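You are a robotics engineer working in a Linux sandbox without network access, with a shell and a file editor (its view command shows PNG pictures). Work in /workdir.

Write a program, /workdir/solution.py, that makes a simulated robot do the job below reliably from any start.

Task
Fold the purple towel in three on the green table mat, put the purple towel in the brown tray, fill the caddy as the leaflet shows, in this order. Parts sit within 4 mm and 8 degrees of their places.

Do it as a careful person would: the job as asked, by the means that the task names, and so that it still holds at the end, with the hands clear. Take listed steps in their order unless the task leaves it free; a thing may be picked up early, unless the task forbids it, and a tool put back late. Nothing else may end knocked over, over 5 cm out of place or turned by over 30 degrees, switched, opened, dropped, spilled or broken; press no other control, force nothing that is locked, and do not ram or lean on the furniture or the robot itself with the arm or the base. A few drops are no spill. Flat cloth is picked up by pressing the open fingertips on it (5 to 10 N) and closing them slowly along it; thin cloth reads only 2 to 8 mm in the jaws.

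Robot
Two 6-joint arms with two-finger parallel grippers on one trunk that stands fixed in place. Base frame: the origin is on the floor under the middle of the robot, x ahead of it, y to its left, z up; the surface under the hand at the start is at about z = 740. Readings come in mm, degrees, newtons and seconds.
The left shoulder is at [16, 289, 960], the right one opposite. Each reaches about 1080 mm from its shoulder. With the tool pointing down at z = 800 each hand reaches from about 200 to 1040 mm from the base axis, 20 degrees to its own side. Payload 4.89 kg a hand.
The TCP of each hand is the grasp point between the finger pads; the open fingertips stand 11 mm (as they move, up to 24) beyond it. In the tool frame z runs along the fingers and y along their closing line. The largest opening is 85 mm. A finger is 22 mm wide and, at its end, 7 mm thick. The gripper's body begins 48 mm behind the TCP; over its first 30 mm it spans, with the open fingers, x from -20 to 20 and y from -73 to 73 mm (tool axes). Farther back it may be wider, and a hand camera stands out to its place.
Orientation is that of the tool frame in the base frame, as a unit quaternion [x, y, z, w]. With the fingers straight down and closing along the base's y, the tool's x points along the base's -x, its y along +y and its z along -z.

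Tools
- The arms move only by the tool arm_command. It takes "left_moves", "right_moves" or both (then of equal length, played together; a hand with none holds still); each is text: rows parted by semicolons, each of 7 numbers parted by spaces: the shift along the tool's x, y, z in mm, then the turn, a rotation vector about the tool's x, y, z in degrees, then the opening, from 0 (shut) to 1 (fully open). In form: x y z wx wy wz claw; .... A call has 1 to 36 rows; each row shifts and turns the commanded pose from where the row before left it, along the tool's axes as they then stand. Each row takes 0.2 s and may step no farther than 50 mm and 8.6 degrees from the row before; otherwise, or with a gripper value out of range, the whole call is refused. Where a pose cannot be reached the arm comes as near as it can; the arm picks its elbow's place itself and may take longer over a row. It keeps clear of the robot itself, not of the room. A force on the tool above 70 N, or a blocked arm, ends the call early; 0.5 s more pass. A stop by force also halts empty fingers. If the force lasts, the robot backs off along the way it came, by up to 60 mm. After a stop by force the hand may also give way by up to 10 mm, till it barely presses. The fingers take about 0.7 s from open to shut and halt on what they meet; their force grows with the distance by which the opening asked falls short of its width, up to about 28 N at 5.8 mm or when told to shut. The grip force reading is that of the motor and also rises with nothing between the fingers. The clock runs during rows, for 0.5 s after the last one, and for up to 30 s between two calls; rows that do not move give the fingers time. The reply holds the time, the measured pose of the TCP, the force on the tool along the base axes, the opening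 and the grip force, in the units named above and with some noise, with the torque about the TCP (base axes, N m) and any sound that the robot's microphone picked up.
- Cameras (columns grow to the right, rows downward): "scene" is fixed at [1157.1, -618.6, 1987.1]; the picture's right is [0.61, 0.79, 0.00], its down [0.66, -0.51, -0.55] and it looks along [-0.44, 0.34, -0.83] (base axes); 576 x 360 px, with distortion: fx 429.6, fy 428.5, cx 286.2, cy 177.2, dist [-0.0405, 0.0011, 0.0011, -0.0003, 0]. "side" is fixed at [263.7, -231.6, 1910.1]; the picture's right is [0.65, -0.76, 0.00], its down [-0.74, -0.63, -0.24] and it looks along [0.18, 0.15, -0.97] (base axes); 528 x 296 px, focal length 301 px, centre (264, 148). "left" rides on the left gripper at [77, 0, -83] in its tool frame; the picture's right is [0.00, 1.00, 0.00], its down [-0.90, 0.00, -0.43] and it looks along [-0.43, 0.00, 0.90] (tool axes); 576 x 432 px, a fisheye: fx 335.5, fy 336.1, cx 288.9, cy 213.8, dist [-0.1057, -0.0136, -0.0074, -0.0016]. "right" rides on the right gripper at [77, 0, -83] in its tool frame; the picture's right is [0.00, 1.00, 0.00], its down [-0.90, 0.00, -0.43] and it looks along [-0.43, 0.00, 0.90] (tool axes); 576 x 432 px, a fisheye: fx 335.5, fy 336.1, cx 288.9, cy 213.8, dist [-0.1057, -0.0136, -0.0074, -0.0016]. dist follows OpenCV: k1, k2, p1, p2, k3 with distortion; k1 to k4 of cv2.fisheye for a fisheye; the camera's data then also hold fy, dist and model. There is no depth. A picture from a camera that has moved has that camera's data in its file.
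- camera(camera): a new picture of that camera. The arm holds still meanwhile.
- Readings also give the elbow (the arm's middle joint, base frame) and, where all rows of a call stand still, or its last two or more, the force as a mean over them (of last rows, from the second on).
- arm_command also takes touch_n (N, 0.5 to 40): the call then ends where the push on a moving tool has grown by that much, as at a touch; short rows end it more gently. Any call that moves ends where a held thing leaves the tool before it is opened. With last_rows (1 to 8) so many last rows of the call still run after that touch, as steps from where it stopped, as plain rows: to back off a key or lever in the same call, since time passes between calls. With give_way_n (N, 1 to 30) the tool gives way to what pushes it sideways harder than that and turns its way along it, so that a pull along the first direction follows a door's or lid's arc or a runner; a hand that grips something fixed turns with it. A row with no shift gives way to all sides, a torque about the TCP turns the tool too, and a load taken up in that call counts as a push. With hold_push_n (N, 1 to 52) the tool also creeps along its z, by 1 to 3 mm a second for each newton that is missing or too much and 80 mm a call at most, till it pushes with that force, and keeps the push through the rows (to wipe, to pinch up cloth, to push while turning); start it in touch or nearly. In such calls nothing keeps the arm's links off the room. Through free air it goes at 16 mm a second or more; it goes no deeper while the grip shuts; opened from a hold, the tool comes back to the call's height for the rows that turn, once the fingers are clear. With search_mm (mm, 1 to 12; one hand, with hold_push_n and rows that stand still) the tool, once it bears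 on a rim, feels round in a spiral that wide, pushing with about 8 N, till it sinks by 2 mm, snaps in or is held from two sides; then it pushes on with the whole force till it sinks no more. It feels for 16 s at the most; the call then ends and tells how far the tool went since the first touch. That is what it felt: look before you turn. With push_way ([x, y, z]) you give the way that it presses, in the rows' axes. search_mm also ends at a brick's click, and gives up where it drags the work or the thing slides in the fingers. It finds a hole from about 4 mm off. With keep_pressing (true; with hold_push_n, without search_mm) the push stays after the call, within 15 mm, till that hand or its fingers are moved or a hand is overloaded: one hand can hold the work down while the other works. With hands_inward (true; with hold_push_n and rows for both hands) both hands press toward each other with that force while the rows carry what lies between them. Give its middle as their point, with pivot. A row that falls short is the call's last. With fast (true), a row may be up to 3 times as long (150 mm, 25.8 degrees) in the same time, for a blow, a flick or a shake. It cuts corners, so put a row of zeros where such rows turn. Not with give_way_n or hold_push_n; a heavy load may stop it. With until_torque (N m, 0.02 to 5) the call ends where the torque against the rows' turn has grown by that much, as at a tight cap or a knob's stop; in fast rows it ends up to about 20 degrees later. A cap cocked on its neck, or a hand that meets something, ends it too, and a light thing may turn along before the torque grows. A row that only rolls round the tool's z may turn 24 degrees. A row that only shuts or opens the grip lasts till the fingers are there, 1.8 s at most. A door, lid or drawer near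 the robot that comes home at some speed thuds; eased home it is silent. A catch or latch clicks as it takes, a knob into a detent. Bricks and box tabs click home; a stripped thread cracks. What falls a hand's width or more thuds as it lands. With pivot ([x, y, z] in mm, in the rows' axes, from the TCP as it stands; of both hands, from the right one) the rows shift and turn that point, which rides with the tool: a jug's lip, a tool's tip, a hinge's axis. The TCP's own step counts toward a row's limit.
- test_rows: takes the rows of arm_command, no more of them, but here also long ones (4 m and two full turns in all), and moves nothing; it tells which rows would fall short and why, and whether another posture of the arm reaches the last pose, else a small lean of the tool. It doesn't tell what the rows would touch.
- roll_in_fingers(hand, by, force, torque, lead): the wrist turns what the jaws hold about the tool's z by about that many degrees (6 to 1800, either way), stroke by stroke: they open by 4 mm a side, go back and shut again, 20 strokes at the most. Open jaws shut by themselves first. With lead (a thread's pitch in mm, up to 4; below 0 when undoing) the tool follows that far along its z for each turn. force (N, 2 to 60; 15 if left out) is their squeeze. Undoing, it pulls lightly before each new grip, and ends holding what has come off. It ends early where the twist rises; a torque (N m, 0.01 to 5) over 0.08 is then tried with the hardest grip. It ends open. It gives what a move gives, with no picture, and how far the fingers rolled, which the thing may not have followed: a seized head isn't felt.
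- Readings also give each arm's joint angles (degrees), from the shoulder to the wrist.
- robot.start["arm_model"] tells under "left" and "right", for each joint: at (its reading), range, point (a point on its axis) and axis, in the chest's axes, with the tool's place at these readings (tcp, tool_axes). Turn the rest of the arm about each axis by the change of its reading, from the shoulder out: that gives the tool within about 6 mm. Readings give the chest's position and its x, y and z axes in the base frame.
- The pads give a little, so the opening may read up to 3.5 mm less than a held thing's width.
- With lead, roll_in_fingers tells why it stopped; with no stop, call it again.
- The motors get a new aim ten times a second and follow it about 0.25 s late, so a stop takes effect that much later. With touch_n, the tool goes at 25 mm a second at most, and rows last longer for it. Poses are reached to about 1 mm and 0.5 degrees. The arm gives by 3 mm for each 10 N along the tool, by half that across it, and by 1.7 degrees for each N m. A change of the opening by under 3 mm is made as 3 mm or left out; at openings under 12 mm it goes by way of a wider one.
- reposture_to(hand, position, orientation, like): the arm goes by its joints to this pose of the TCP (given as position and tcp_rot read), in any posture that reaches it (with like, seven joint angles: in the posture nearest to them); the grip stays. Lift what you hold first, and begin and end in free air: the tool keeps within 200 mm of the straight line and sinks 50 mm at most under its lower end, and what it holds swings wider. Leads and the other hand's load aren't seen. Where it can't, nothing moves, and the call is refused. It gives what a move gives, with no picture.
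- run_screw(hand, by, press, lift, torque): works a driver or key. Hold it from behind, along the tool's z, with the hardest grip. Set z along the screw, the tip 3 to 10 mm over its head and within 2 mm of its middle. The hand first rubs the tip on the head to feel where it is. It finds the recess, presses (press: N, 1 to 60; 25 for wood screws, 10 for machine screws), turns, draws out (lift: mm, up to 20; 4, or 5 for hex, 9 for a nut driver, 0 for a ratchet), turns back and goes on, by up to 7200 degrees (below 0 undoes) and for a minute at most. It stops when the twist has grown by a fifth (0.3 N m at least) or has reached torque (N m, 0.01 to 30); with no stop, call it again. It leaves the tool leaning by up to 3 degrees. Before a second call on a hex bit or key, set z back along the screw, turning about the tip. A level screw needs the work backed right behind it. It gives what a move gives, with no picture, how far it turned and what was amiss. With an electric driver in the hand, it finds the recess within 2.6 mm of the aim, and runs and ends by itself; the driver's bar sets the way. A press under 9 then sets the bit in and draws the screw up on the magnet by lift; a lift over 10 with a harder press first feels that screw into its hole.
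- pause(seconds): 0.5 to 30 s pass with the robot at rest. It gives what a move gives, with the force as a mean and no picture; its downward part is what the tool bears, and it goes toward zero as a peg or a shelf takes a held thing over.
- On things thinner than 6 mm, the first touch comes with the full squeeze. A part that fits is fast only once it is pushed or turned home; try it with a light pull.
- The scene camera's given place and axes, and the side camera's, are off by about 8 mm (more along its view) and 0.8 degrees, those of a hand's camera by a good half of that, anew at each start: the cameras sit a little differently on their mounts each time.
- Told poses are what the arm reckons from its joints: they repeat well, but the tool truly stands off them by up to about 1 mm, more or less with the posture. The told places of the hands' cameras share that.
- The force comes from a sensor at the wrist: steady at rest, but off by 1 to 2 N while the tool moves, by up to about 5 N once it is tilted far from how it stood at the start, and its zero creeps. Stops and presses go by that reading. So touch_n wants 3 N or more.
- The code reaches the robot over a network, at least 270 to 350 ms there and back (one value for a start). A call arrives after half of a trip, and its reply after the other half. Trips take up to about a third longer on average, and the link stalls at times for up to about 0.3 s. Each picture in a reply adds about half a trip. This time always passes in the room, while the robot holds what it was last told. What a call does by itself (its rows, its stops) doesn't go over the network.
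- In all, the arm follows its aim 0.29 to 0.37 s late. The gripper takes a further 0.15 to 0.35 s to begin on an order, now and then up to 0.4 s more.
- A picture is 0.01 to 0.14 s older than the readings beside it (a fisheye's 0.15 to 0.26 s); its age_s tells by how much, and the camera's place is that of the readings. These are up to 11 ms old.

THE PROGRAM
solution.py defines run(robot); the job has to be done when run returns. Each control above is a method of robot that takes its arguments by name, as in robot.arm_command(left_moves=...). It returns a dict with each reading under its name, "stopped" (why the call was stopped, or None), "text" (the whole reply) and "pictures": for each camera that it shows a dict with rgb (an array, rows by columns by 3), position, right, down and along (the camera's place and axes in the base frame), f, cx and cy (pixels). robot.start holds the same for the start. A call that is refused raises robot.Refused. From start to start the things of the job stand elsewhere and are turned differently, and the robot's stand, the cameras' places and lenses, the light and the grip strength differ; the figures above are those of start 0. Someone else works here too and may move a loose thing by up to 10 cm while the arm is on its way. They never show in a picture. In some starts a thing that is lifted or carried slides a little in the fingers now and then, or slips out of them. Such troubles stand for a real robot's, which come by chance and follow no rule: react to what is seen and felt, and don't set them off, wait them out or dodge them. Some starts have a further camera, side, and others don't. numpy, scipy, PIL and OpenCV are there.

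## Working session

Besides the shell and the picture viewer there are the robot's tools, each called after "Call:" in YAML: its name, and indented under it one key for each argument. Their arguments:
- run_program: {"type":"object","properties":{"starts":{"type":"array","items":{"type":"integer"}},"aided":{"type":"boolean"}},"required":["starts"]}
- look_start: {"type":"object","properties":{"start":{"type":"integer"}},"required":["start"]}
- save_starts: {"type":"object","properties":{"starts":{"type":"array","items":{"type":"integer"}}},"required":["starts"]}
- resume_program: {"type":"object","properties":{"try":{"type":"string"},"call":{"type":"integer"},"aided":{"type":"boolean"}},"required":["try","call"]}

Start 0 reads:
time_s: 0.0
left_position: [610.9, 94.8, 1046.3]
left_tcp_rot: [0.0, 1.0, 0.0, 0.0]
left_wrist_force: [0.0, 0.0, 0.0]
left_ft_torque: [0.0, 0.0, 0.0]
left_width: 85.2
left_gripper_force: 0.0
left_joint angles: [18.5, 19.3, 0.0, 81.5, 100.8, 90.0, 18.5]
left_elbow: [190.9, 369.0, 1360.8]
right_position: [658.8, -391.7, 1023.1]
right_tcp_rot: [-0.001, 1.0, -0.002, 0.0]
right_wrist_force: [0.0, 0.0, 0.0]
right_ft_torque: [0.0, 0.0, 0.0]
right_width: 85.2
right_gripper_force: 0.1
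right_joint angles: [-10.1, 14.5, 0.0, 91.2, 105.8, 90.2, -10.3]
right_elbow: [165.8, -432.1, 1371.0]
chest position: [-0.1, -0.0, 960.0]
chest axes: [[1.0, 0.0, 0.0], [0.0, 1.0, 0.0], [0.0, 0.0, 1.0]]
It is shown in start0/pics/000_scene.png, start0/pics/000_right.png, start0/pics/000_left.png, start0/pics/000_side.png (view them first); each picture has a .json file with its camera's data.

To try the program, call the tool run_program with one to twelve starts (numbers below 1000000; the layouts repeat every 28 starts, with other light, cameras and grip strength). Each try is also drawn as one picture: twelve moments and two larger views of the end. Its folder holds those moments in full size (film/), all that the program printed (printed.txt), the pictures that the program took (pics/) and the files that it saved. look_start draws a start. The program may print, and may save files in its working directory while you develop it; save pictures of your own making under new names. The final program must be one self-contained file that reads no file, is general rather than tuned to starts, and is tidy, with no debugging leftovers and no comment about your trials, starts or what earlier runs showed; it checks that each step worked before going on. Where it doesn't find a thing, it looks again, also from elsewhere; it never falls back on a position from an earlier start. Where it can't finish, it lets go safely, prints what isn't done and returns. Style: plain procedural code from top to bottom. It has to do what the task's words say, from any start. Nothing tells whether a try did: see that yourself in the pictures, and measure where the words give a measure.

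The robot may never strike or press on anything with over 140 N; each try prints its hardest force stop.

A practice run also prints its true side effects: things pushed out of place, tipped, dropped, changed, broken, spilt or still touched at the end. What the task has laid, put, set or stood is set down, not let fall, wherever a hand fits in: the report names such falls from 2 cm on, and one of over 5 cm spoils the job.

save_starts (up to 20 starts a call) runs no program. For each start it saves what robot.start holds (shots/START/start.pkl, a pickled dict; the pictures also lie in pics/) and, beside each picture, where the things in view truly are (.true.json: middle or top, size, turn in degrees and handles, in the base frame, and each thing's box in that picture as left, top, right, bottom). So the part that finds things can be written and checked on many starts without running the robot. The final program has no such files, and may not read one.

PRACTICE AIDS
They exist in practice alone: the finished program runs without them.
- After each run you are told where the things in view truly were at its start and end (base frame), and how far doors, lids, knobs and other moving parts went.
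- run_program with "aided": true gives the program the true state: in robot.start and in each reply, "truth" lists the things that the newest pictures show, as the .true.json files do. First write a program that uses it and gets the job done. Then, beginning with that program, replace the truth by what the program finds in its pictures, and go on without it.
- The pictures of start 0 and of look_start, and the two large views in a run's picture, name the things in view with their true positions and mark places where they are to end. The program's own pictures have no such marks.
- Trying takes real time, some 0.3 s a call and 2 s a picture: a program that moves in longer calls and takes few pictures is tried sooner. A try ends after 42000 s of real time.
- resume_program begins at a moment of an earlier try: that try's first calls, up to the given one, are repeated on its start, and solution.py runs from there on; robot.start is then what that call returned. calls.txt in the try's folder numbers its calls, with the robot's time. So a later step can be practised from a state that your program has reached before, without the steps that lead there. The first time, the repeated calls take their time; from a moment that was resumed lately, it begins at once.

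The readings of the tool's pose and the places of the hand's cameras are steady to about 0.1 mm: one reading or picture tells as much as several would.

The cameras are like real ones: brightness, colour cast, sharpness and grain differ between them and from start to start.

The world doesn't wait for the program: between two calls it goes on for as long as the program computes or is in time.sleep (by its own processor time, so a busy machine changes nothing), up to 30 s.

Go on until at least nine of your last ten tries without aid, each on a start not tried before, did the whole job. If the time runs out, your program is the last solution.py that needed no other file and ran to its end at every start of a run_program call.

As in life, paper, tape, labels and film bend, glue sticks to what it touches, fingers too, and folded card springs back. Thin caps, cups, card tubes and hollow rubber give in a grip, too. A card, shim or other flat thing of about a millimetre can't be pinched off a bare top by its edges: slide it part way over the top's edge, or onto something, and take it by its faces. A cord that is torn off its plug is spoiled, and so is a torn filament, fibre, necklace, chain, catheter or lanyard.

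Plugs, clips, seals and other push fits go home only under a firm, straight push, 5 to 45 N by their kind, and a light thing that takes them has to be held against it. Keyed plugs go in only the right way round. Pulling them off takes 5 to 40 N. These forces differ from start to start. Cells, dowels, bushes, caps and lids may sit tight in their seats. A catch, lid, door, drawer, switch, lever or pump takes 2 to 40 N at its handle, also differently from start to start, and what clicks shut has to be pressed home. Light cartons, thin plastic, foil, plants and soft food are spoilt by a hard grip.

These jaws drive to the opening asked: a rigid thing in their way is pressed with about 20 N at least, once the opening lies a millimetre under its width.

```bash
cd /workdir; ls -laR . | head -50; cat start0/pics/*.json; nproc; free -g; python3 -c "import cv2, scipy, numpy; print(cv2.__version__, scipy.__version__, numpy.__version__)"
```

```text
.:
total 16
drwxr-xr-x  4 agent agent 4096 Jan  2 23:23 .
drwxr-xr-x 22 root  root  4096 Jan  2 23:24 ..
drwxr-xr-x  2 agent agent 4096 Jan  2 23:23 pics
drwxr-xr-x  3 agent agent 4096 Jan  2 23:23 start0

./pics:
total 8
drwxr-xr-x 2 agent agent 4096 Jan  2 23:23 .
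drwxr-xr-x 4 agent agent 4096 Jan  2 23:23 ..

./start0:
total 12
drwxr-xr-x 3 agent agent 4096 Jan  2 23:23 .
drwxr-xr-x 4 agent agent 4096 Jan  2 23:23 ..
drwxr-xr-x 2 agent agent 4096 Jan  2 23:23 pics

./start0/pics:
total 1372
drwxr-xr-x 2 agent agent   4096 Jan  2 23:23 .
drwxr-xr-x 3 agent agent   4096 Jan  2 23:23 ..
-rw-r--r-- 1 agent agent    272 Jan  1  1970 000_left.json
-rw-r--r-- 1 agent agent 355908 Jan  1  1970 000_left.png
-rw-r--r-- 1 agent agent    275 Jan  1  1970 000_right.json
-rw-r--r-- 1 agent agent 403855 Jan  1  1970 000_right.png
-rw-r--r-- 1 agent agent    275 Jan  1  1970 000_scene.json
-rw-r--r-- 1 agent agent 323909 Jan  1  1970 000_scene.png
-rw-r--r-- 1 agent agent    197 Jan  1  1970 000_side.json
-rw-r--r-- 1 agent agent 289182 Jan  1  1970 000_side.png
{"position": [533.5, 93.7, 1130.5], "right": [-0.0008, 1.0, -0.0008], "down": [0.9024, 0.001, 0.4309], "along": [0.4309, -0.0004, -0.9024], "f": 335.5, "cx": 288.9, "cy": 213.8, "fy": 336.1, "dist": [-0.1057, -0.0136, -0.0074, -0.0016], "model": "fisheye", "age_s": 0.252}{"position": [582.4, -391.4, 1105.5], "right": [-0.0034, 1.0, -0.0035], "down": [0.9023, 0.0045, 0.4312], "along": [0.4312, -0.0017, -0.9023], "f": 335.5, "cx": 288.9, "cy": 213.8, "fy": 336.1, "dist": [-0.1057, -0.0136, -0.0074, -0.0016], "model": "fisheye", "age_s": 0.177}{"position": [1157.1, -618.6, 1987.1], "right": [0.6108, 0.7918, 0.0], "down": [0.6592, -0.5085, -0.554], "along": [-0.4386, 0.3384, -0.8325], "f": 429.6, "cx": 286.2, "cy": 177.2, "fy": 428.5, "dist": [-0.0405, 0.0011, 0.0011, -0.0003, 0], "model": "radial", "age_s": 0.108}{"position": [263.7, -231.6, 1910.1], "right": [0.6455, -0.7638, 0.0], "down": [-0.7416, -0.6267, -0.2394], "along": [0.1828, 0.1545, -0.9709], "f": 301.4, "cx": 264.0, "cy": 148.0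, "age_s": 0.096}2
               total        used        free      shared  buff/cache   available
Mem:               3           0           3           0           0           3
Swap:              0           0           0
4.12.0 1.16.1 2.3.5
```

View /workdir/start0/pics/000_scene.png

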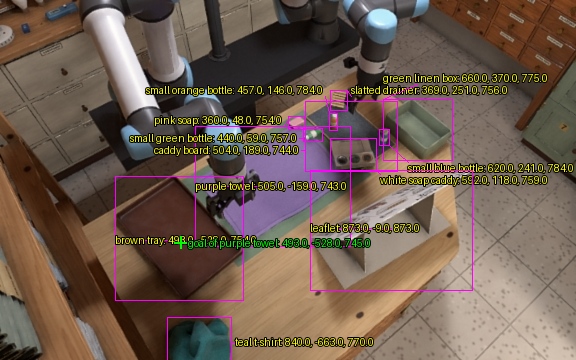

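View /workdir/start0/pics/000_right.png

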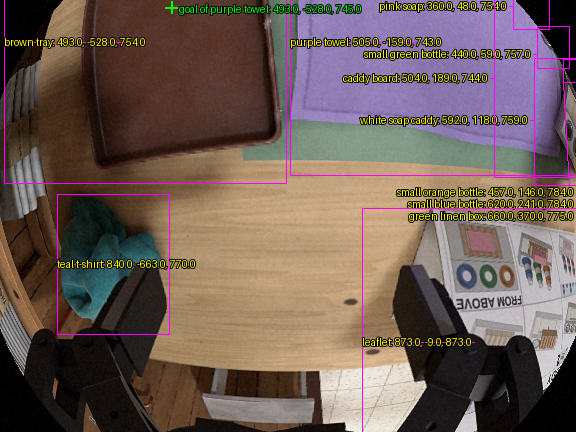

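View /workdir/start0/pics/000_left.png

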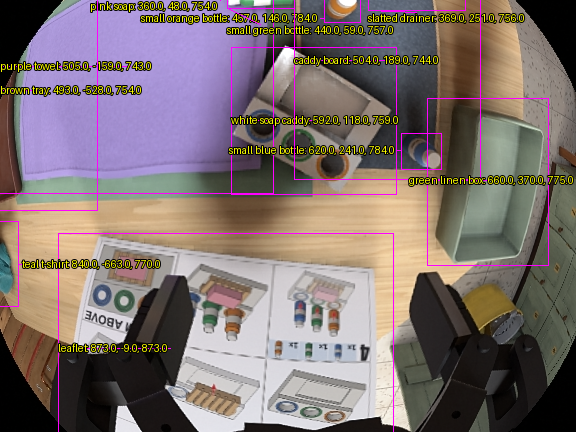

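View /workdir/start0/pics/000_side.png

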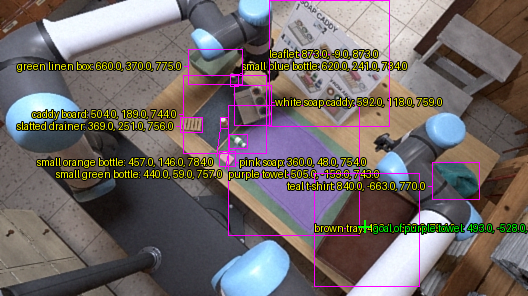

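Call:
save_starts:
  starts: [0,1,2,3,4,5,6,7,8,9,10,11,12,13,14,15,16,17,18,19]

```text
shots/0: start.pkl, pics/000_scene.true.json, pics/000_right.true.json, pics/000_left.true.json, pics/000_side.true.json
shots/1: start.pkl, pics/000_scene.true.json, pics/000_right.true.json, pics/000_left.true.json, pics/000_side.true.json
shots/2: start.pkl, pics/000_scene.true.json, pics/000_right.true.json, pics/000_left.true.json, pics/000_side.true.json
shots/3: start.pkl, pics/000_scene.true.json, pics/000_right.true.json, pics/000_left.true.json, pics/000_side.true.json
shots/4: start.pkl, pics/000_scene.true.json, pics/000_right.true.json, pics/000_left.true.json, pics/000_side.true.json
shots/5: start.pkl, pics/000_scene.true.json, pics/000_right.true.json, pics/000_left.true.json, pics/000_side.true.json
shots/6: start.pkl, pics/000_scene.true.json, pics/000_right.true.json, pics/000_left.true.json, pics/000_side.true.json
shots/7: start.pkl, pics/000_scene.true.json, pics/000_right.true.json, pics/000_left.true.json, pics/000_side.true.json
shots/8: start.pkl, pics/000_scene.true.json, pics/000_right.true.json, pics/000_left.true.json, pics/000_side.true.json
shots/9: start.pkl, pics/000_scene.true.json, pics/000_right.true.json, pics/000_left.true.json, pics/000_side.true.json
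shots/10: start.pkl, pics/000_scene.true.json, pics/000_right.true.json, pics/000_left.true.json, pics/000_side.true.json
shots/11: start.pkl, pics/000_scene.true.json, pics/000_right.true.json, pics/000_left.true.json, pics/000_side.true.json
shots/12: start.pkl, pics/000_scene.true.json, pics/000_right.true.json, pics/000_left.true.json, pics/000_side.true.json
shots/13: start.pkl, pics/000_scene.true.json, pics/000_right.true.json, pics/000_left.true.json, pics/000_side.true.json
shots/14: start.pkl, pics/000_scene.true.json, pics/000_right.true.json, pics/000_left.true.json, pics/000_side.true.json
shots/15: start.pkl, pics/000_scene.true.json, pics/000_right.true.json, pics/000_left.true.json, pics/000_side.true.json
shots/16: start.pkl, pics/000_scene.true.json, pics/000_right.true.json, pics/000_left.true.json, pics/000_side.true.json
shots/17: start.pkl, pics/000_scene.true.json, pics/000_right.true.json, pics/000_left.true.json, pics/000_side.true.json
shots/18: start.pkl, pics/000_scene.true.json, pics/000_right.true.json, pics/000_left.true.json, pics/000_side.true.json
shots/19: start.pkl, pics/000_scene.true.json, pics/000_right.true.json, pics/000_left.true.json, pics/000_side.true.json
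```

Call:
save_starts:
  starts: [20,21,22,23,24,25,26,27]

```text
shots/20: start.pkl, pics/000_scene.true.json, pics/000_right.true.json, pics/000_left.true.json, pics/000_side.true.json
shots/21: start.pkl, pics/000_scene.true.json, pics/000_right.true.json, pics/000_left.true.json, pics/000_side.true.json
shots/22: start.pkl, pics/000_scene.true.json, pics/000_right.true.json, pics/000_left.true.json, pics/000_side.true.json
shots/23: start.pkl, pics/000_scene.true.json, pics/000_right.true.json, pics/000_left.true.json, pics/000_side.true.json
shots/24: start.pkl, pics/000_scene.true.json, pics/000_right.true.json, pics/000_left.true.json, pics/000_side.true.json
shots/25: start.pkl, pics/000_scene.true.json, pics/000_right.true.json, pics/000_left.true.json, pics/000_side.true.json
shots/26: start.pkl, pics/000_scene.true.json, pics/000_right.true.json, pics/000_left.true.json, pics/000_side.true.json
shots/27: start.pkl, pics/000_scene.true.json, pics/000_right.true.json, pics/000_left.true.json, pics/000_side.true.json
```

```bash
cd /workdir; ls -R shots/0; cat shots/0/pics/000_scene.true.json; echo; python3 -c "
import pickle
d=pickle.load(open('shots/0/start.pkl','rb'))
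for k,v in d.items():
    if k=='pictures':
        for c,p in v.items(): print(c,{a:(b.shape if a=='rgb' else b) for a,b in p.items()})
    else: print(k,v)
"
```

```text
shots/0:
pics
start.pkl

shots/0/pics:
000_left.json
000_left.png
000_left.true.json
000_right.json
000_right.png
000_right.true.json
000_scene.json
000_scene.png
000_scene.true.json
000_side.json
000_side.png
000_side.true.json
{"time_s": 0.0, "things": [{"name": "purple towel", "centre": [505.0, -159.0, 743.0], "corners": [[357.0, 59.0, 742.0], [349.0, -383.0, 744.0], [647.0, -386.0, 743.0], [655.0, 56.0, 745.0]], "top_z": 745.0, "own_corners": [[349.0, -383.0, 744.0], [647.0, -386.0, 743.0], [655.0, 56.0, 745.0], [357.0, 59.0, 742.0]], "lies_open": 1.0, "box": [195, 126, 350, 246]}, {"name": "green table mat", "top": [505.0, -160.0, 740.0], "size": [560.0, 380.0], "yaw": -90.0}, {"name": "tray", "top": [493.0, -528.0, 745.0], "size": [223.0, 363.0], "yaw": -85.0}, {"name": "white soap caddy", "centre": [592.0, 118.0, 759.0], "size": [140.0, 116.0, 22.0], "yaw": -120.0, "tilt": 0, "foot_top_z": [748.0, 770.0], "box": [330, 138, 376, 170]}, {"name": "slatted drainer", "centre": [369.0, 251.0, 756.0], "size": [82.0, 52.0, 16.0], "yaw": -54.0, "tilt": 0, "foot_top_z": [748.0, 764.0], "box": [330, 90, 347, 110]}, {"name": "pink soap", "centre": [360.0, 48.0, 754.0], "size": [56.0, 36.0, 19.0], "yaw": -88.0, "tilt": 6, "foot_top_z": [741.0, 766.0], "box": [288, 116, 305, 129]}, {"name": "small orange bottle", "centre": [457.0, 146.0, 784.0], "size": [26.0, 26.0, 72.0], "yaw": 104.0, "tilt": 0, "foot_top_z": [748.0, 820.0], "box": [329, 113, 337, 130]}, {"name": "small green bottle", "centre": [440.0, 59.0, 757.0], "size": [26.0, 26.0, 72.0], "yaw": -4.0, "tilt": 83, "foot_top_z": [734.0, 779.0], "box": [303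, 128, 322, 141]}, {"name": "small blue bottle", "centre": [620.0, 241.0, 784.0], "size": [26.0, 26.0, 72.0], "yaw": -75.0, "tilt": 0, "foot_top_z": [748.0, 820.0], "box": [379, 129, 389, 145]}, {"name": "caddy board", "centre": [504.0, 189.0, 744.0], "size": [180.0, 310.0, 8.0], "yaw": -89.0, "tilt": 0, "foot_top_z": [740.0, 748.0], "box": [305, 101, 397, 171]}, {"name": "brown tray", "centre": [493.0, -528.0, 754.0], "size": [235.0, 375.0, 28.0], "yaw": -85.0, "tilt": 0, "foot_top_z": [740.0, 768.0], "box": [115, 176, 243, 300]}, {"name": "leaflet", "centre": [873.0, -9.0, 873.0], "size": [420.0, 193.0, 265.0], "yaw": -97.0, "tilt": 0, "foot_top_z": [740.0, 1005.0], "box": [310, 170, 472, 290]}, {"name": "green linen box", "centre": [660.0, 370.0, 775.0], "size": [140.0, 200.0, 70.0], "yaw": -90.0, "tilt": 0, "foot_top_z": [740.0, 810.0], "box": [383, 99, 452, 160]}, {"name": "teal t-shirt", "centre": [840.0, -663.0, 770.0], "corners": [[735.0, -696.0, 744.0], [853.0, -739.0, 804.0], [935.0, -661.0, 766.0], [798.0, -567.0, 745.0]], "top_z": 840.0, "own_corners": [[786.0, -679.0, 741.0], [798.0, -617.0, 741.0], [822.0, -567.0, 741.0], [885.0, -681.0, 741.0]], "lies_open": 0.21, "neck": [828.0, -612.0, 773.0], "box": [167, 317, 231, 364]}]}
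stopped None
text time_s: 0.0
left_position: [610.9, 94.8, 1046.3]
left_tcp_rot: [0.0, 1.0, 0.0, 0.0]
left_wrist_force: [0.0, 0.0, 0.0]
left_ft_torque: [0.0, 0.0, 0.0]
left_width: 85.2
left_gripper_force: 0.0
left_joint angles: [18.5, 19.3, 0.0, 81.5, 100.8, 90.0, 18.5]
left_elbow: [190.9, 369.0, 1360.8]
right_position: [658.8, -391.7, 1023.1]
right_tcp_rot: [-0.001, 1.0, -0.002, 0.0]
right_wrist_force: [0.0, 0.0, 0.0]
right_ft_torque: [0.0, 0.0, 0.0]
right_width: 85.2
right_gripper_force: 0.1
right_joint angles: [-10.1, 14.5, 0.0, 91.2, 105.8, 90.2, -10.3]
right_elbow: [165.8, -432.1, 1371.0]
chest position: [-0.1, -0.0, 960.0]
chest axes: [[1.0, 0.0, 0.0], [0.0, 1.0, 0.0], [0.0, 0.0, 1.0]]
time_s 0.0
left_position [610.9, 94.8, 1046.3]
left_tcp_rot [0.0, 1.0, 0.0, 0.0]
left_wrist_force [0.0, 0.0, 0.0]
left_ft_torque [0.0, 0.0, 0.0]
left_width 85.2
left_gripper_force 0.0
left_joint angles [18.5, 19.3, 0.0, 81.5, 100.8, 90.0, 18.5]
left_elbow [190.9, 369.0, 1360.8]
right_position [658.8, -391.7, 1023.1]
right_tcp_rot [-0.001, 1.0, -0.002, 0.0]
right_wrist_force [0.0, 0.0, 0.0]
right_ft_torque [0.0, 0.0, 0.0]
right_width 85.2
right_gripper_force 0.1
right_joint angles [-10.1, 14.5, 0.0, 91.2, 105.8, 90.2, -10.3]
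right_elbow [165.8, -432.1, 1371.0]
chest position [-0.1, -0.0, 960.0]
chest axes [[1.0, 0.0, 0.0], [0.0, 1.0, 0.0], [0.0, 0.0, 1.0]]
scene {'position': array([1157.1, -618.6, 1987.1]), 'right': array([0.6108, 0.7918, 0.    ]), 'down': array([ 0.6592, -0.5085, -0.554 ]), 'along': array([-0.4386,  0.3384, -0.8325]), 'f': 429.6, 'cx': 286.2, 'cy': 177.2, 'fy': 428.5, 'dist': array([-0.0405,  0.0011,  0.0011, -0.0003,  0.    ]), 'model': 'radial', 'age_s': 0.108, 'rgb': (360, 576, 3)}
right {'position': array([ 582.4, -391.4, 1105.5]), 'right': array([-0.0034,  1.    , -0.0035]), 'down': array([0.9023, 0.0045, 0.4312]), 'along': array([ 0.4312, -0.0017, -0.9023]), 'f': 335.5, 'cx': 288.9, 'cy': 213.8, 'fy': 336.1, 'dist': array([-0.1057, -0.0136, -0.0074, -0.0016]), 'model': 'fisheye', 'age_s': 0.177, 'rgb': (432, 576, 3)}
left {'position': array([ 533.5,   93.7, 1130.5]), 'right': array([-8.e-04,  1.e+00, -8.e-04]), 'down': array([0.9024, 0.001 , 0.4309]), 'along': array([ 4.309e-01, -4.000e-04, -9.024e-01]), 'f': 335.5, 'cx': 288.9, 'cy': 213.8, 'fy': 336.1, 'dist': array([-0.1057, -0.0136, -0.0074, -0.0016]), 'model': 'fisheye', 'age_s': 0.252, 'rgb': (432, 576, 3)}
side {'position': array([ 263.7, -231.6, 1910.1]), 'right': array([ 0.6455, -0.7638,  0.    ]), 'down': array([-0.7416, -0.6267, -0.2394]), 'along': array([ 0.1828,  0.1545, -0.9709]), 'f': 301.4, 'cx': 264.0, 'cy': 148.0, 'age_s': 0.096, 'rgb': (296, 528, 3)}
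arm_model {'left': {'at': [18.47, 19.27, 0.0, 81.47, 100.75, 89.98, 18.46], 'range': [[-170.0, 170.0], [-95.0, 112.0], [0.0, 0.0], [2.0, 164.0], [-66.0, 273.0], [-170.0, 170.0], [-175.0, 175.0]], 'point': [[60.0, 420.0, 0.0], [16.3, 289.1, 0.0], [16.3, 289.1, 0.0], [190.8, 368.9, 401.2], [556.1, 246.9, 328.2], [515.9, 126.5, 328.2], [610.7, 94.7, 228.3]], 'axis': [[0.0, 0.0, -1.0], [0.3168, 0.9485, 0.0], [0.0, 0.0, 0.0], [0.3168, 0.9485, 0.0], [-0.3168, -0.9485, 0.0], [0.9485, -0.3168, 0.0004], [-0.0003, 0.0004, 1.0]], 'slides': [False, False, False, False, False, False, False], 'tcp': [610.8, 94.7, 86.2], 'tool_axes': [[-1.0, 0.0002, -0.0003], [0.0002, 1.0, -0.0004], [0.0003, -0.0004, -1.0]]}, 'right': {'at': [-10.14, 14.53, 0.0, 91.22, 105.83, 90.17, -10.28], 'range': [[-170.0, 170.0], [-95.0, 112.0], [0.0, 0.0], [2.0, 164.0], [-66.0, 273.0], [-170.0, 170.0], [-175.0, 175.0]], 'point': [[60.0, -420.0, 0.0], [84.3, -284.2, 0.0], [84.3, -284.2, 0.0], [166.2, -431.9, 411.4], [537.6, -498.3, 305.0], [560.0, -373.3, 305.0], [658.5, -391.3, 205.1]], 'axis': [[0.0, 0.0, 1.0], [0.1761, 0.9844, 0.0], [0.0, 0.0, 0.0], [0.1761, 0.9844, 0.0], [-0.1761, -0.9844, 0.0], [-0.9844, 0.1761, -0.0013], [0.0007, -0.0032, -1.0]], 'slides': [False, False, False, False, False, False, False], 'tcp': [658.6, -391.7, 63.0], 'tool_axes': [[-1.0, -0.0024, -0.0007], [-0.0024, 1.0, -0.0032], [0.0007, -0.0032, -1.0]]}}
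```

```bash
cd /workdir; mkdir -p dev; cat > dev/summ.py <<'E'
import json,glob,pickle,sys
for s in map(int,sys.argv[1:]):
    T={}
    for f in glob.glob(f'shots/{s}/pics/*.true.json'):
        for t in json.load(open(f))['things']: T[t['name']]=t
    d=pickle.load(open(f'shots/{s}/start.pkl','rb'))
    print('==',s,d['left_position'],d['right_position'],d['chest position'],[k for k in ('side',) if k in d])
    for n,t in T.items():
        print('   ',n,{k:v for k,v in t.items() if k not in('name','box','own_corners')}.__repr__().replace('.0','').replace("'",''))
E
python3 dev/summ.py 1 2 3 4 5 6 7 8
```

```text
== 1 [558.7, 42.6, 1029.0] [561.3, -525.0, 1067.8] [0.1, -0.0, 959.9] []
    purple towel {centre: [605, -259, 743], corners: [[457, -41, 743], [449, -482, 746], [747, -486, 743], [755, -44, 745]], top_z: 746, lies_open: 1}
    green table mat {top: [605, -260, 740], size: [560, 380], yaw: -90}
    tray {top: [612, -629, 745], size: [223, 363], yaw: -99}
    white soap caddy {centre: [697, 3, 759], size: [140, 116, 22], yaw: -57, tilt: 0, foot_top_z: [748, 770]}
    slatted drainer {centre: [459, 175, 756], size: [82, 52, 16], yaw: 110, tilt: 10, foot_top_z: [740, 771]}
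    pink soap {centre: [519, 27, 757], size: [56, 36, 19], yaw: 114, tilt: 0, foot_top_z: [748, 767]}
    small orange bottle {centre: [527, -54, 781], size: [26, 26, 72], yaw: -73, tilt: 1, foot_top_z: [745, 817]}
    small green bottle {centre: [580, 4, 784], size: [26, 26, 72], yaw: -53, tilt: 0, foot_top_z: [748, 820]}
    small blue bottle {centre: [605, 146, 784], size: [26, 26, 72], yaw: 93, tilt: 0, foot_top_z: [748, 820]}
    caddy board {centre: [601, 91, 744], size: [180, 310, 8], yaw: -89, tilt: 0, foot_top_z: [740, 748]}
    brown tray {centre: [612, -629, 754], size: [235, 375, 28], yaw: -99, tilt: 0, foot_top_z: [740, 768]}
    green linen box {centre: [760, 270, 775], size: [140, 200, 70], yaw: -90, tilt: 0, foot_top_z: [740, 810]}
== 2 [707.4, 270.5, 1018.4] [519.4, -370.6, 994.0] [-0.0, 0.1, 959.8] []
    purple towel {centre: [605, -159, 743], corners: [[457, 59, 743], [449, -383, 744], [747, -386, 743], [755, 56, 745]], top_z: 745, lies_open: 1}
    green table mat {top: [605, -160, 740], size: [560, 380], yaw: -90}
    tray {top: [602, -544, 745], size: [223, 363], yaw: -79}
    white soap caddy {centre: [710, 136, 759], size: [140, 116, 22], yaw: 154, tilt: 0, foot_top_z: [748, 770]}
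    slatted drainer {centre: [444, 288, 754], size: [82, 52, 16], yaw: -74, tilt: 8, foot_top_z: [740, 768]}
    pink soap {centre: [517, 29, 755], size: [56, 36, 19], yaw: -8, tilt: 1, foot_top_z: [745, 765]}
    small orange bottle {centre: [491, 98, 784], size: [26, 26, 72], yaw: 84, tilt: 0, foot_top_z: [748, 820]}
    small green bottle {centre: [586, 100, 784], size: [26, 26, 72], yaw: -100, tilt: 0, foot_top_z: [748, 820]}
    small blue bottle {centre: [613, 267, 784], size: [26, 26, 72], yaw: 24, tilt: 0, foot_top_z: [748, 820]}
    green linen box {centre: [750, 372, 775], size: [140, 200, 70], yaw: -89, tilt: 0, foot_top_z: [740, 810]}
    brown tray {centre: [602, -544, 754], size: [235, 375, 28], yaw: -79, tilt: 0, foot_top_z: [740, 768]}
    caddy board {centre: [577, 182, 744], size: [180, 310, 8], yaw: -90, tilt: 0, foot_top_z: [740, 748]}
== 3 [560.7, -1.9, 1092.6] [558.1, -510.8, 990.5] [0.0, 0.1, 959.9] []
    purple towel {centre: [505, -259, 743], corners: [[357, -41, 742], [349, -483, 744], [647, -486, 743], [655, -44, 745]], top_z: 745, lies_open: 1}
    green table mat {top: [505, -260, 740], size: [560, 380], yaw: -90}
    tray {top: [499, -623, 745], size: [223, 363], yaw: -95}
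    white soap caddy {centre: [624, 20, 759], size: [140, 116, 22], yaw: 58, tilt: 0, foot_top_z: [748, 770]}
    slatted drainer {centre: [353, 144, 756], size: [82, 52, 16], yaw: -124, tilt: 0, foot_top_z: [748, 764]}
    pink soap {centre: [358, -66, 754], size: [56, 36, 19], yaw: -165, tilt: 5, foot_top_z: [742, 766]}
    small orange bottle {centre: [481, 88, 784], size: [26, 26, 72], yaw: -113, tilt: 0, foot_top_z: [748, 820]}
    small green bottle {centre: [449, -72, 781], size: [26, 26, 72], yaw: -1, tilt: 1, foot_top_z: [744, 817]}
    small blue bottle {centre: [450, 147, 784], size: [26, 26, 72], yaw: -90, tilt: 0, foot_top_z: [748, 820]}
    brown tray {centre: [499, -623, 754], size: [235, 375, 28], yaw: -95, tilt: 0, foot_top_z: [740, 768]}
    caddy board {centre: [490, 85, 744], size: [180, 310, 8], yaw: -90, tilt: 0, foot_top_z: [740, 748]}
    leaflet {centre: [866, -126, 873], size: [420, 193, 265], yaw: -93, tilt: 0, foot_top_z: [740, 1005]}
    green linen box {centre: [666, 261, 775], size: [140, 200, 70], yaw: -90, tilt: 0, foot_top_z: [740, 810]}
    teal t-shirt {centre: [840, -763, 770], corners: [[735, -796, 744], [854, -838, 804], [935, -761, 766], [798, -667, 745]], top_z: 840, lies_open: 0.21, neck: [828, -712, 773]}
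== 4 [631.8, 215.9, 1002.4] [576.4, -307.9, 1068.3] [0.1, -0.1, 960.0] []
    purple towel {centre: [455, -109, 743], corners: [[307, 109, 743], [299, -333, 744], [597, -336, 743], [605, 106, 745]], top_z: 745, lies_open: 1}
    green table mat {top: [455, -110, 740], size: [560, 380], yaw: -90}
    tray {top: [467, -511, 745], size: [223, 363], yaw: -85}
    white soap caddy {centre: [556, 181, 759], size: [140, 116, 22], yaw: 33, tilt: 0, foot_top_z: [748, 770]}
    slatted drainer {centre: [390, 312, 756], size: [82, 52, 16], yaw: -46, tilt: 0, foot_top_z: [748, 764]}
    pink soap {centre: [311, 112, 756], size: [56, 36, 19], yaw: -124, tilt: 3, foot_top_z: [744, 767]}
    small orange bottle {centre: [401, 86, 781], size: [26, 26, 72], yaw: -176, tilt: 2, foot_top_z: [745, 817]}
    small green bottle {centre: [407, 228, 784], size: [26, 26, 72], yaw: -164, tilt: 0, foot_top_z: [748, 820]}
    small blue bottle {centre: [466, 313, 784], size: [26, 26, 72], yaw: 79, tilt: 0, foot_top_z: [748, 820]}
    green linen box {centre: [610, 420, 775], size: [140, 200, 70], yaw: -90, tilt: 0, foot_top_z: [740, 810]}
    caddy board {centre: [434, 234, 744], size: [180, 310, 8], yaw: -88, tilt: 0, foot_top_z: [740, 748]}
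    leaflet {centre: [826, -36, 873], size: [420, 193, 265], yaw: -97, tilt: 0, foot_top_z: [740, 1005]}
    brown tray {centre: [467, -511, 754], size: [235, 375, 28], yaw: -85, tilt: 0, foot_top_z: [740, 768]}
== 5 [553.3, 87.1, 1041.8] [621.5, -450.6, 1066.7] [-0.1, -0.1, 960.2] []
    purple towel {centre: [405, -209, 743], corners: [[257, 9, 743], [249, -433, 744], [547, -436, 743], [555, 6, 745]], top_z: 745, lies_open: 1}
    green table mat {top: [405, -210, 740], size: [560, 380], yaw: -90}
    tray {top: [396, -591, 745], size: [223, 363], yaw: -82}
    white soap caddy {centre: [511, 142, 759], size: [140, 116, 22], yaw: -90, tilt: 0, foot_top_z: [748, 770]}
    slatted drainer {centre: [268, 227, 753], size: [82, 52, 16], yaw: 175, tilt: 11, foot_top_z: [740, 765]}
    pink soap {centre: [316, 119, 757], size: [56, 36, 19], yaw: -14, tilt: 0, foot_top_z: [748, 767]}
    small orange bottle {centre: [419, 33, 776], size: [26, 26, 72], yaw: 157, tilt: 0, foot_top_z: [740, 812]}
    small green bottle {centre: [338, 40, 776], size: [26, 26, 72], yaw: 112, tilt: 0, foot_top_z: [740, 812]}
    small blue bottle {centre: [342, 222, 784], size: [26, 26, 72], yaw: 63, tilt: 0, foot_top_z: [748, 820]}
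    caddy board {centre: [419, 143, 744], size: [180, 310, 8], yaw: -90, tilt: 0, foot_top_z: [740, 748]}
    green linen box {centre: [560, 320, 775], size: [140, 200, 70], yaw: -90, tilt: 0, foot_top_z: [740, 810]}
    leaflet {centre: [745, -185, 873], size: [420, 193, 265], yaw: -105, tilt: 0, foot_top_z: [740, 1005]}
    teal t-shirt {centre: [740, -713, 770], corners: [[635, -746, 744], [754, -788, 804], [835, -711, 766], [698, -617, 745]], top_z: 840, lies_open: 0.21, neck: [728, -662, 773]}
    brown tray {centre: [396, -591, 754], size: [235, 375, 28], yaw: -82, tilt: 0, foot_top_z: [740, 768]}
== 6 [553.2, 86.9, 1019.1] [634.3, -419.2, 1090.6] [-0.0, 0.0, 960.1] []
    purple towel {centre: [605, -209, 743], corners: [[457, 9, 743], [449, -433, 744], [747, -436, 743], [755, 6, 745]], top_z: 745, lies_open: 1}
    green table mat {top: [605, -210, 740], size: [560, 380], yaw: -90}
    tray {top: [602, -614, 745], size: [223, 363], yaw: -103}
    white soap caddy {centre: [715, 124, 759], size: [140, 116, 22], yaw: 169, tilt: 0, foot_top_z: [748, 770]}
    slatted drainer {centre: [529, 227, 756], size: [82, 52, 16], yaw: -74, tilt: 0, foot_top_z: [748, 764]}
    pink soap {centre: [511, 109, 757], size: [56, 36, 19], yaw: 172, tilt: 0, foot_top_z: [748, 767]}
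    small orange bottle {centre: [596, 89, 784], size: [26, 26, 72], yaw: -74, tilt: 0, foot_top_z: [748, 820]}
    small green bottle {centre: [632, -19, 781], size: [26, 26, 72], yaw: -116, tilt: 1, foot_top_z: [744, 817]}
    small blue bottle {centre: [445, 50, 776], size: [26, 26, 72], yaw: -146, tilt: 0, foot_top_z: [740, 812]}
    caddy board {centre: [638, 141, 744], size: [180, 310, 8], yaw: -91, tilt: 0, foot_top_z: [740, 748]}
    green linen box {centre: [733, 324, 775], size: [140, 200, 70], yaw: -88, tilt: 0, foot_top_z: [740, 810]}
    brown tray {centre: [602, -614, 754], size: [235, 375, 28], yaw: -103, tilt: 0, foot_top_z: [740, 768]}
== 7 [530.9, 180.9, 993.4] [595.9, -360.1, 1023.0] [0.1, 0.0, 959.9] []
    purple towel {centre: [555, -159, 743], corners: [[407, 59, 743], [399, -383, 744], [697, -386, 743], [705, 56, 745]], top_z: 745, lies_open: 1}
    green table mat {top: [555, -160, 740], size: [560, 380], yaw: -90}
    tray {top: [545, -574, 745], size: [223, 363], yaw: -96}
    white soap caddy {centre: [688, 199, 759], size: [140, 116, 22], yaw: 37, tilt: 0, foot_top_z: [748, 770]}
    slatted drainer {centre: [395, 196, 756], size: [82, 52, 16], yaw: -4, tilt: 0, foot_top_z: [748, 764]}
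    pink soap {centre: [422, 130, 757], size: [56, 36, 19], yaw: 0, tilt: 0, foot_top_z: [748, 767]}
    small orange bottle {centre: [439, 47, 781], size: [26, 26, 72], yaw: -119, tilt: 1, foot_top_z: [745, 817]}
    small green bottle {centre: [608, 26, 781], size: [26, 26, 72], yaw: 111, tilt: 1, foot_top_z: [744, 817]}
    small blue bottle {centre: [335, 267, 753], size: [26, 26, 72], yaw: 88, tilt: 90, foot_top_z: [738, 768]}
    caddy board {centre: [540, 185, 744], size: [180, 310, 8], yaw: -90, tilt: 0, foot_top_z: [740, 748]}
    green linen box {centre: [710, 370, 775], size: [140, 200, 70], yaw: -90, tilt: 0, foot_top_z: [740, 810]}
    brown tray {centre: [545, -574, 754], size: [235, 375, 28], yaw: -96, tilt: 0, foot_top_z: [740, 768]}
== 8 [584.9, 244.3, 988.8] [512.0, -228.5, 1016.0] [0.0, -0.2, 960.0] []
    purple towel {centre: [554, -159, 746], corners: [[405, -375, 771], [694, -387, 743], [703, 55, 744], [410, 51, 756]], top_z: 781, lies_open: 0.99}
    green table mat {top: [555, -160, 740], size: [560, 380], yaw: -90}
    tray {top: [565, -483, 745], size: [223, 363], yaw: -105}
    white soap caddy {centre: [658, 169, 759], size: [140, 116, 22], yaw: -91, tilt: 0, foot_top_z: [748, 770]}
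    slatted drainer {centre: [403, 252, 753], size: [82, 52, 16], yaw: -91, tilt: 11, foot_top_z: [740, 765]}
    pink soap {centre: [451, 27, 749], size: [56, 36, 19], yaw: -134, tilt: 0, foot_top_z: [740, 759]}
    small orange bottle {centre: [575, 35, 758], size: [26, 26, 72], yaw: -3, tilt: 90, foot_top_z: [744, 771]}
    small green bottle {centre: [493, 131, 784], size: [26, 26, 72], yaw: 1, tilt: 0, foot_top_z: [748, 820]}
    small blue bottle {centre: [504, 228, 784], size: [26, 26, 72], yaw: -136, tilt: 0, foot_top_z: [748, 820]}
    caddy board {centre: [557, 172, 744], size: [180, 310, 8], yaw: -91, tilt: 0, foot_top_z: [740, 748]}
    green linen box {centre: [688, 373, 775], size: [140, 200, 70], yaw: -89, tilt: 0, foot_top_z: [740, 810]}
    brown tray {centre: [565, -483, 754], size: [235, 375, 28], yaw: -105, tilt: 0, foot_top_z: [740, 768]}
```

```bash
cd /workdir; cat > dev/mont.py <<'E'
import sys,cv2,numpy as np
out,cols,scale=sys.argv[1],int(sys.argv[2]),float(sys.argv[3])
ims=[]
for f in sys.argv[4:]:
    im=cv2.imread(f)
    im=cv2.resize(im,None,fx=scale,fy=scale,interpolation=cv2.INTER_AREA if scale<1 else cv2.INTER_CUBIC)
    cv2.putText(im,f[-34:],(2,12),0,0.4,(0,255,255),1)
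    ims.append(im)
h=max(i.shape[0] for i in ims);w=max(i.shape[1] for i in ims)
rows=(len(ims)+cols-1)//cols
M=np.zeros((rows*h,cols*w,3),np.uint8)
for k,i in enumerate(ims): M[k//cols*h:k//cols*h+i.shape[0],k%cols*w:k%cols*w+i.shape[1]]=i
cv2.imwrite(out,M)
E
python3 dev/mont.py /tmp/m.jpg 3 1 shots/{0..11}/pics/000_scene.png
```

```text
(no output)
```

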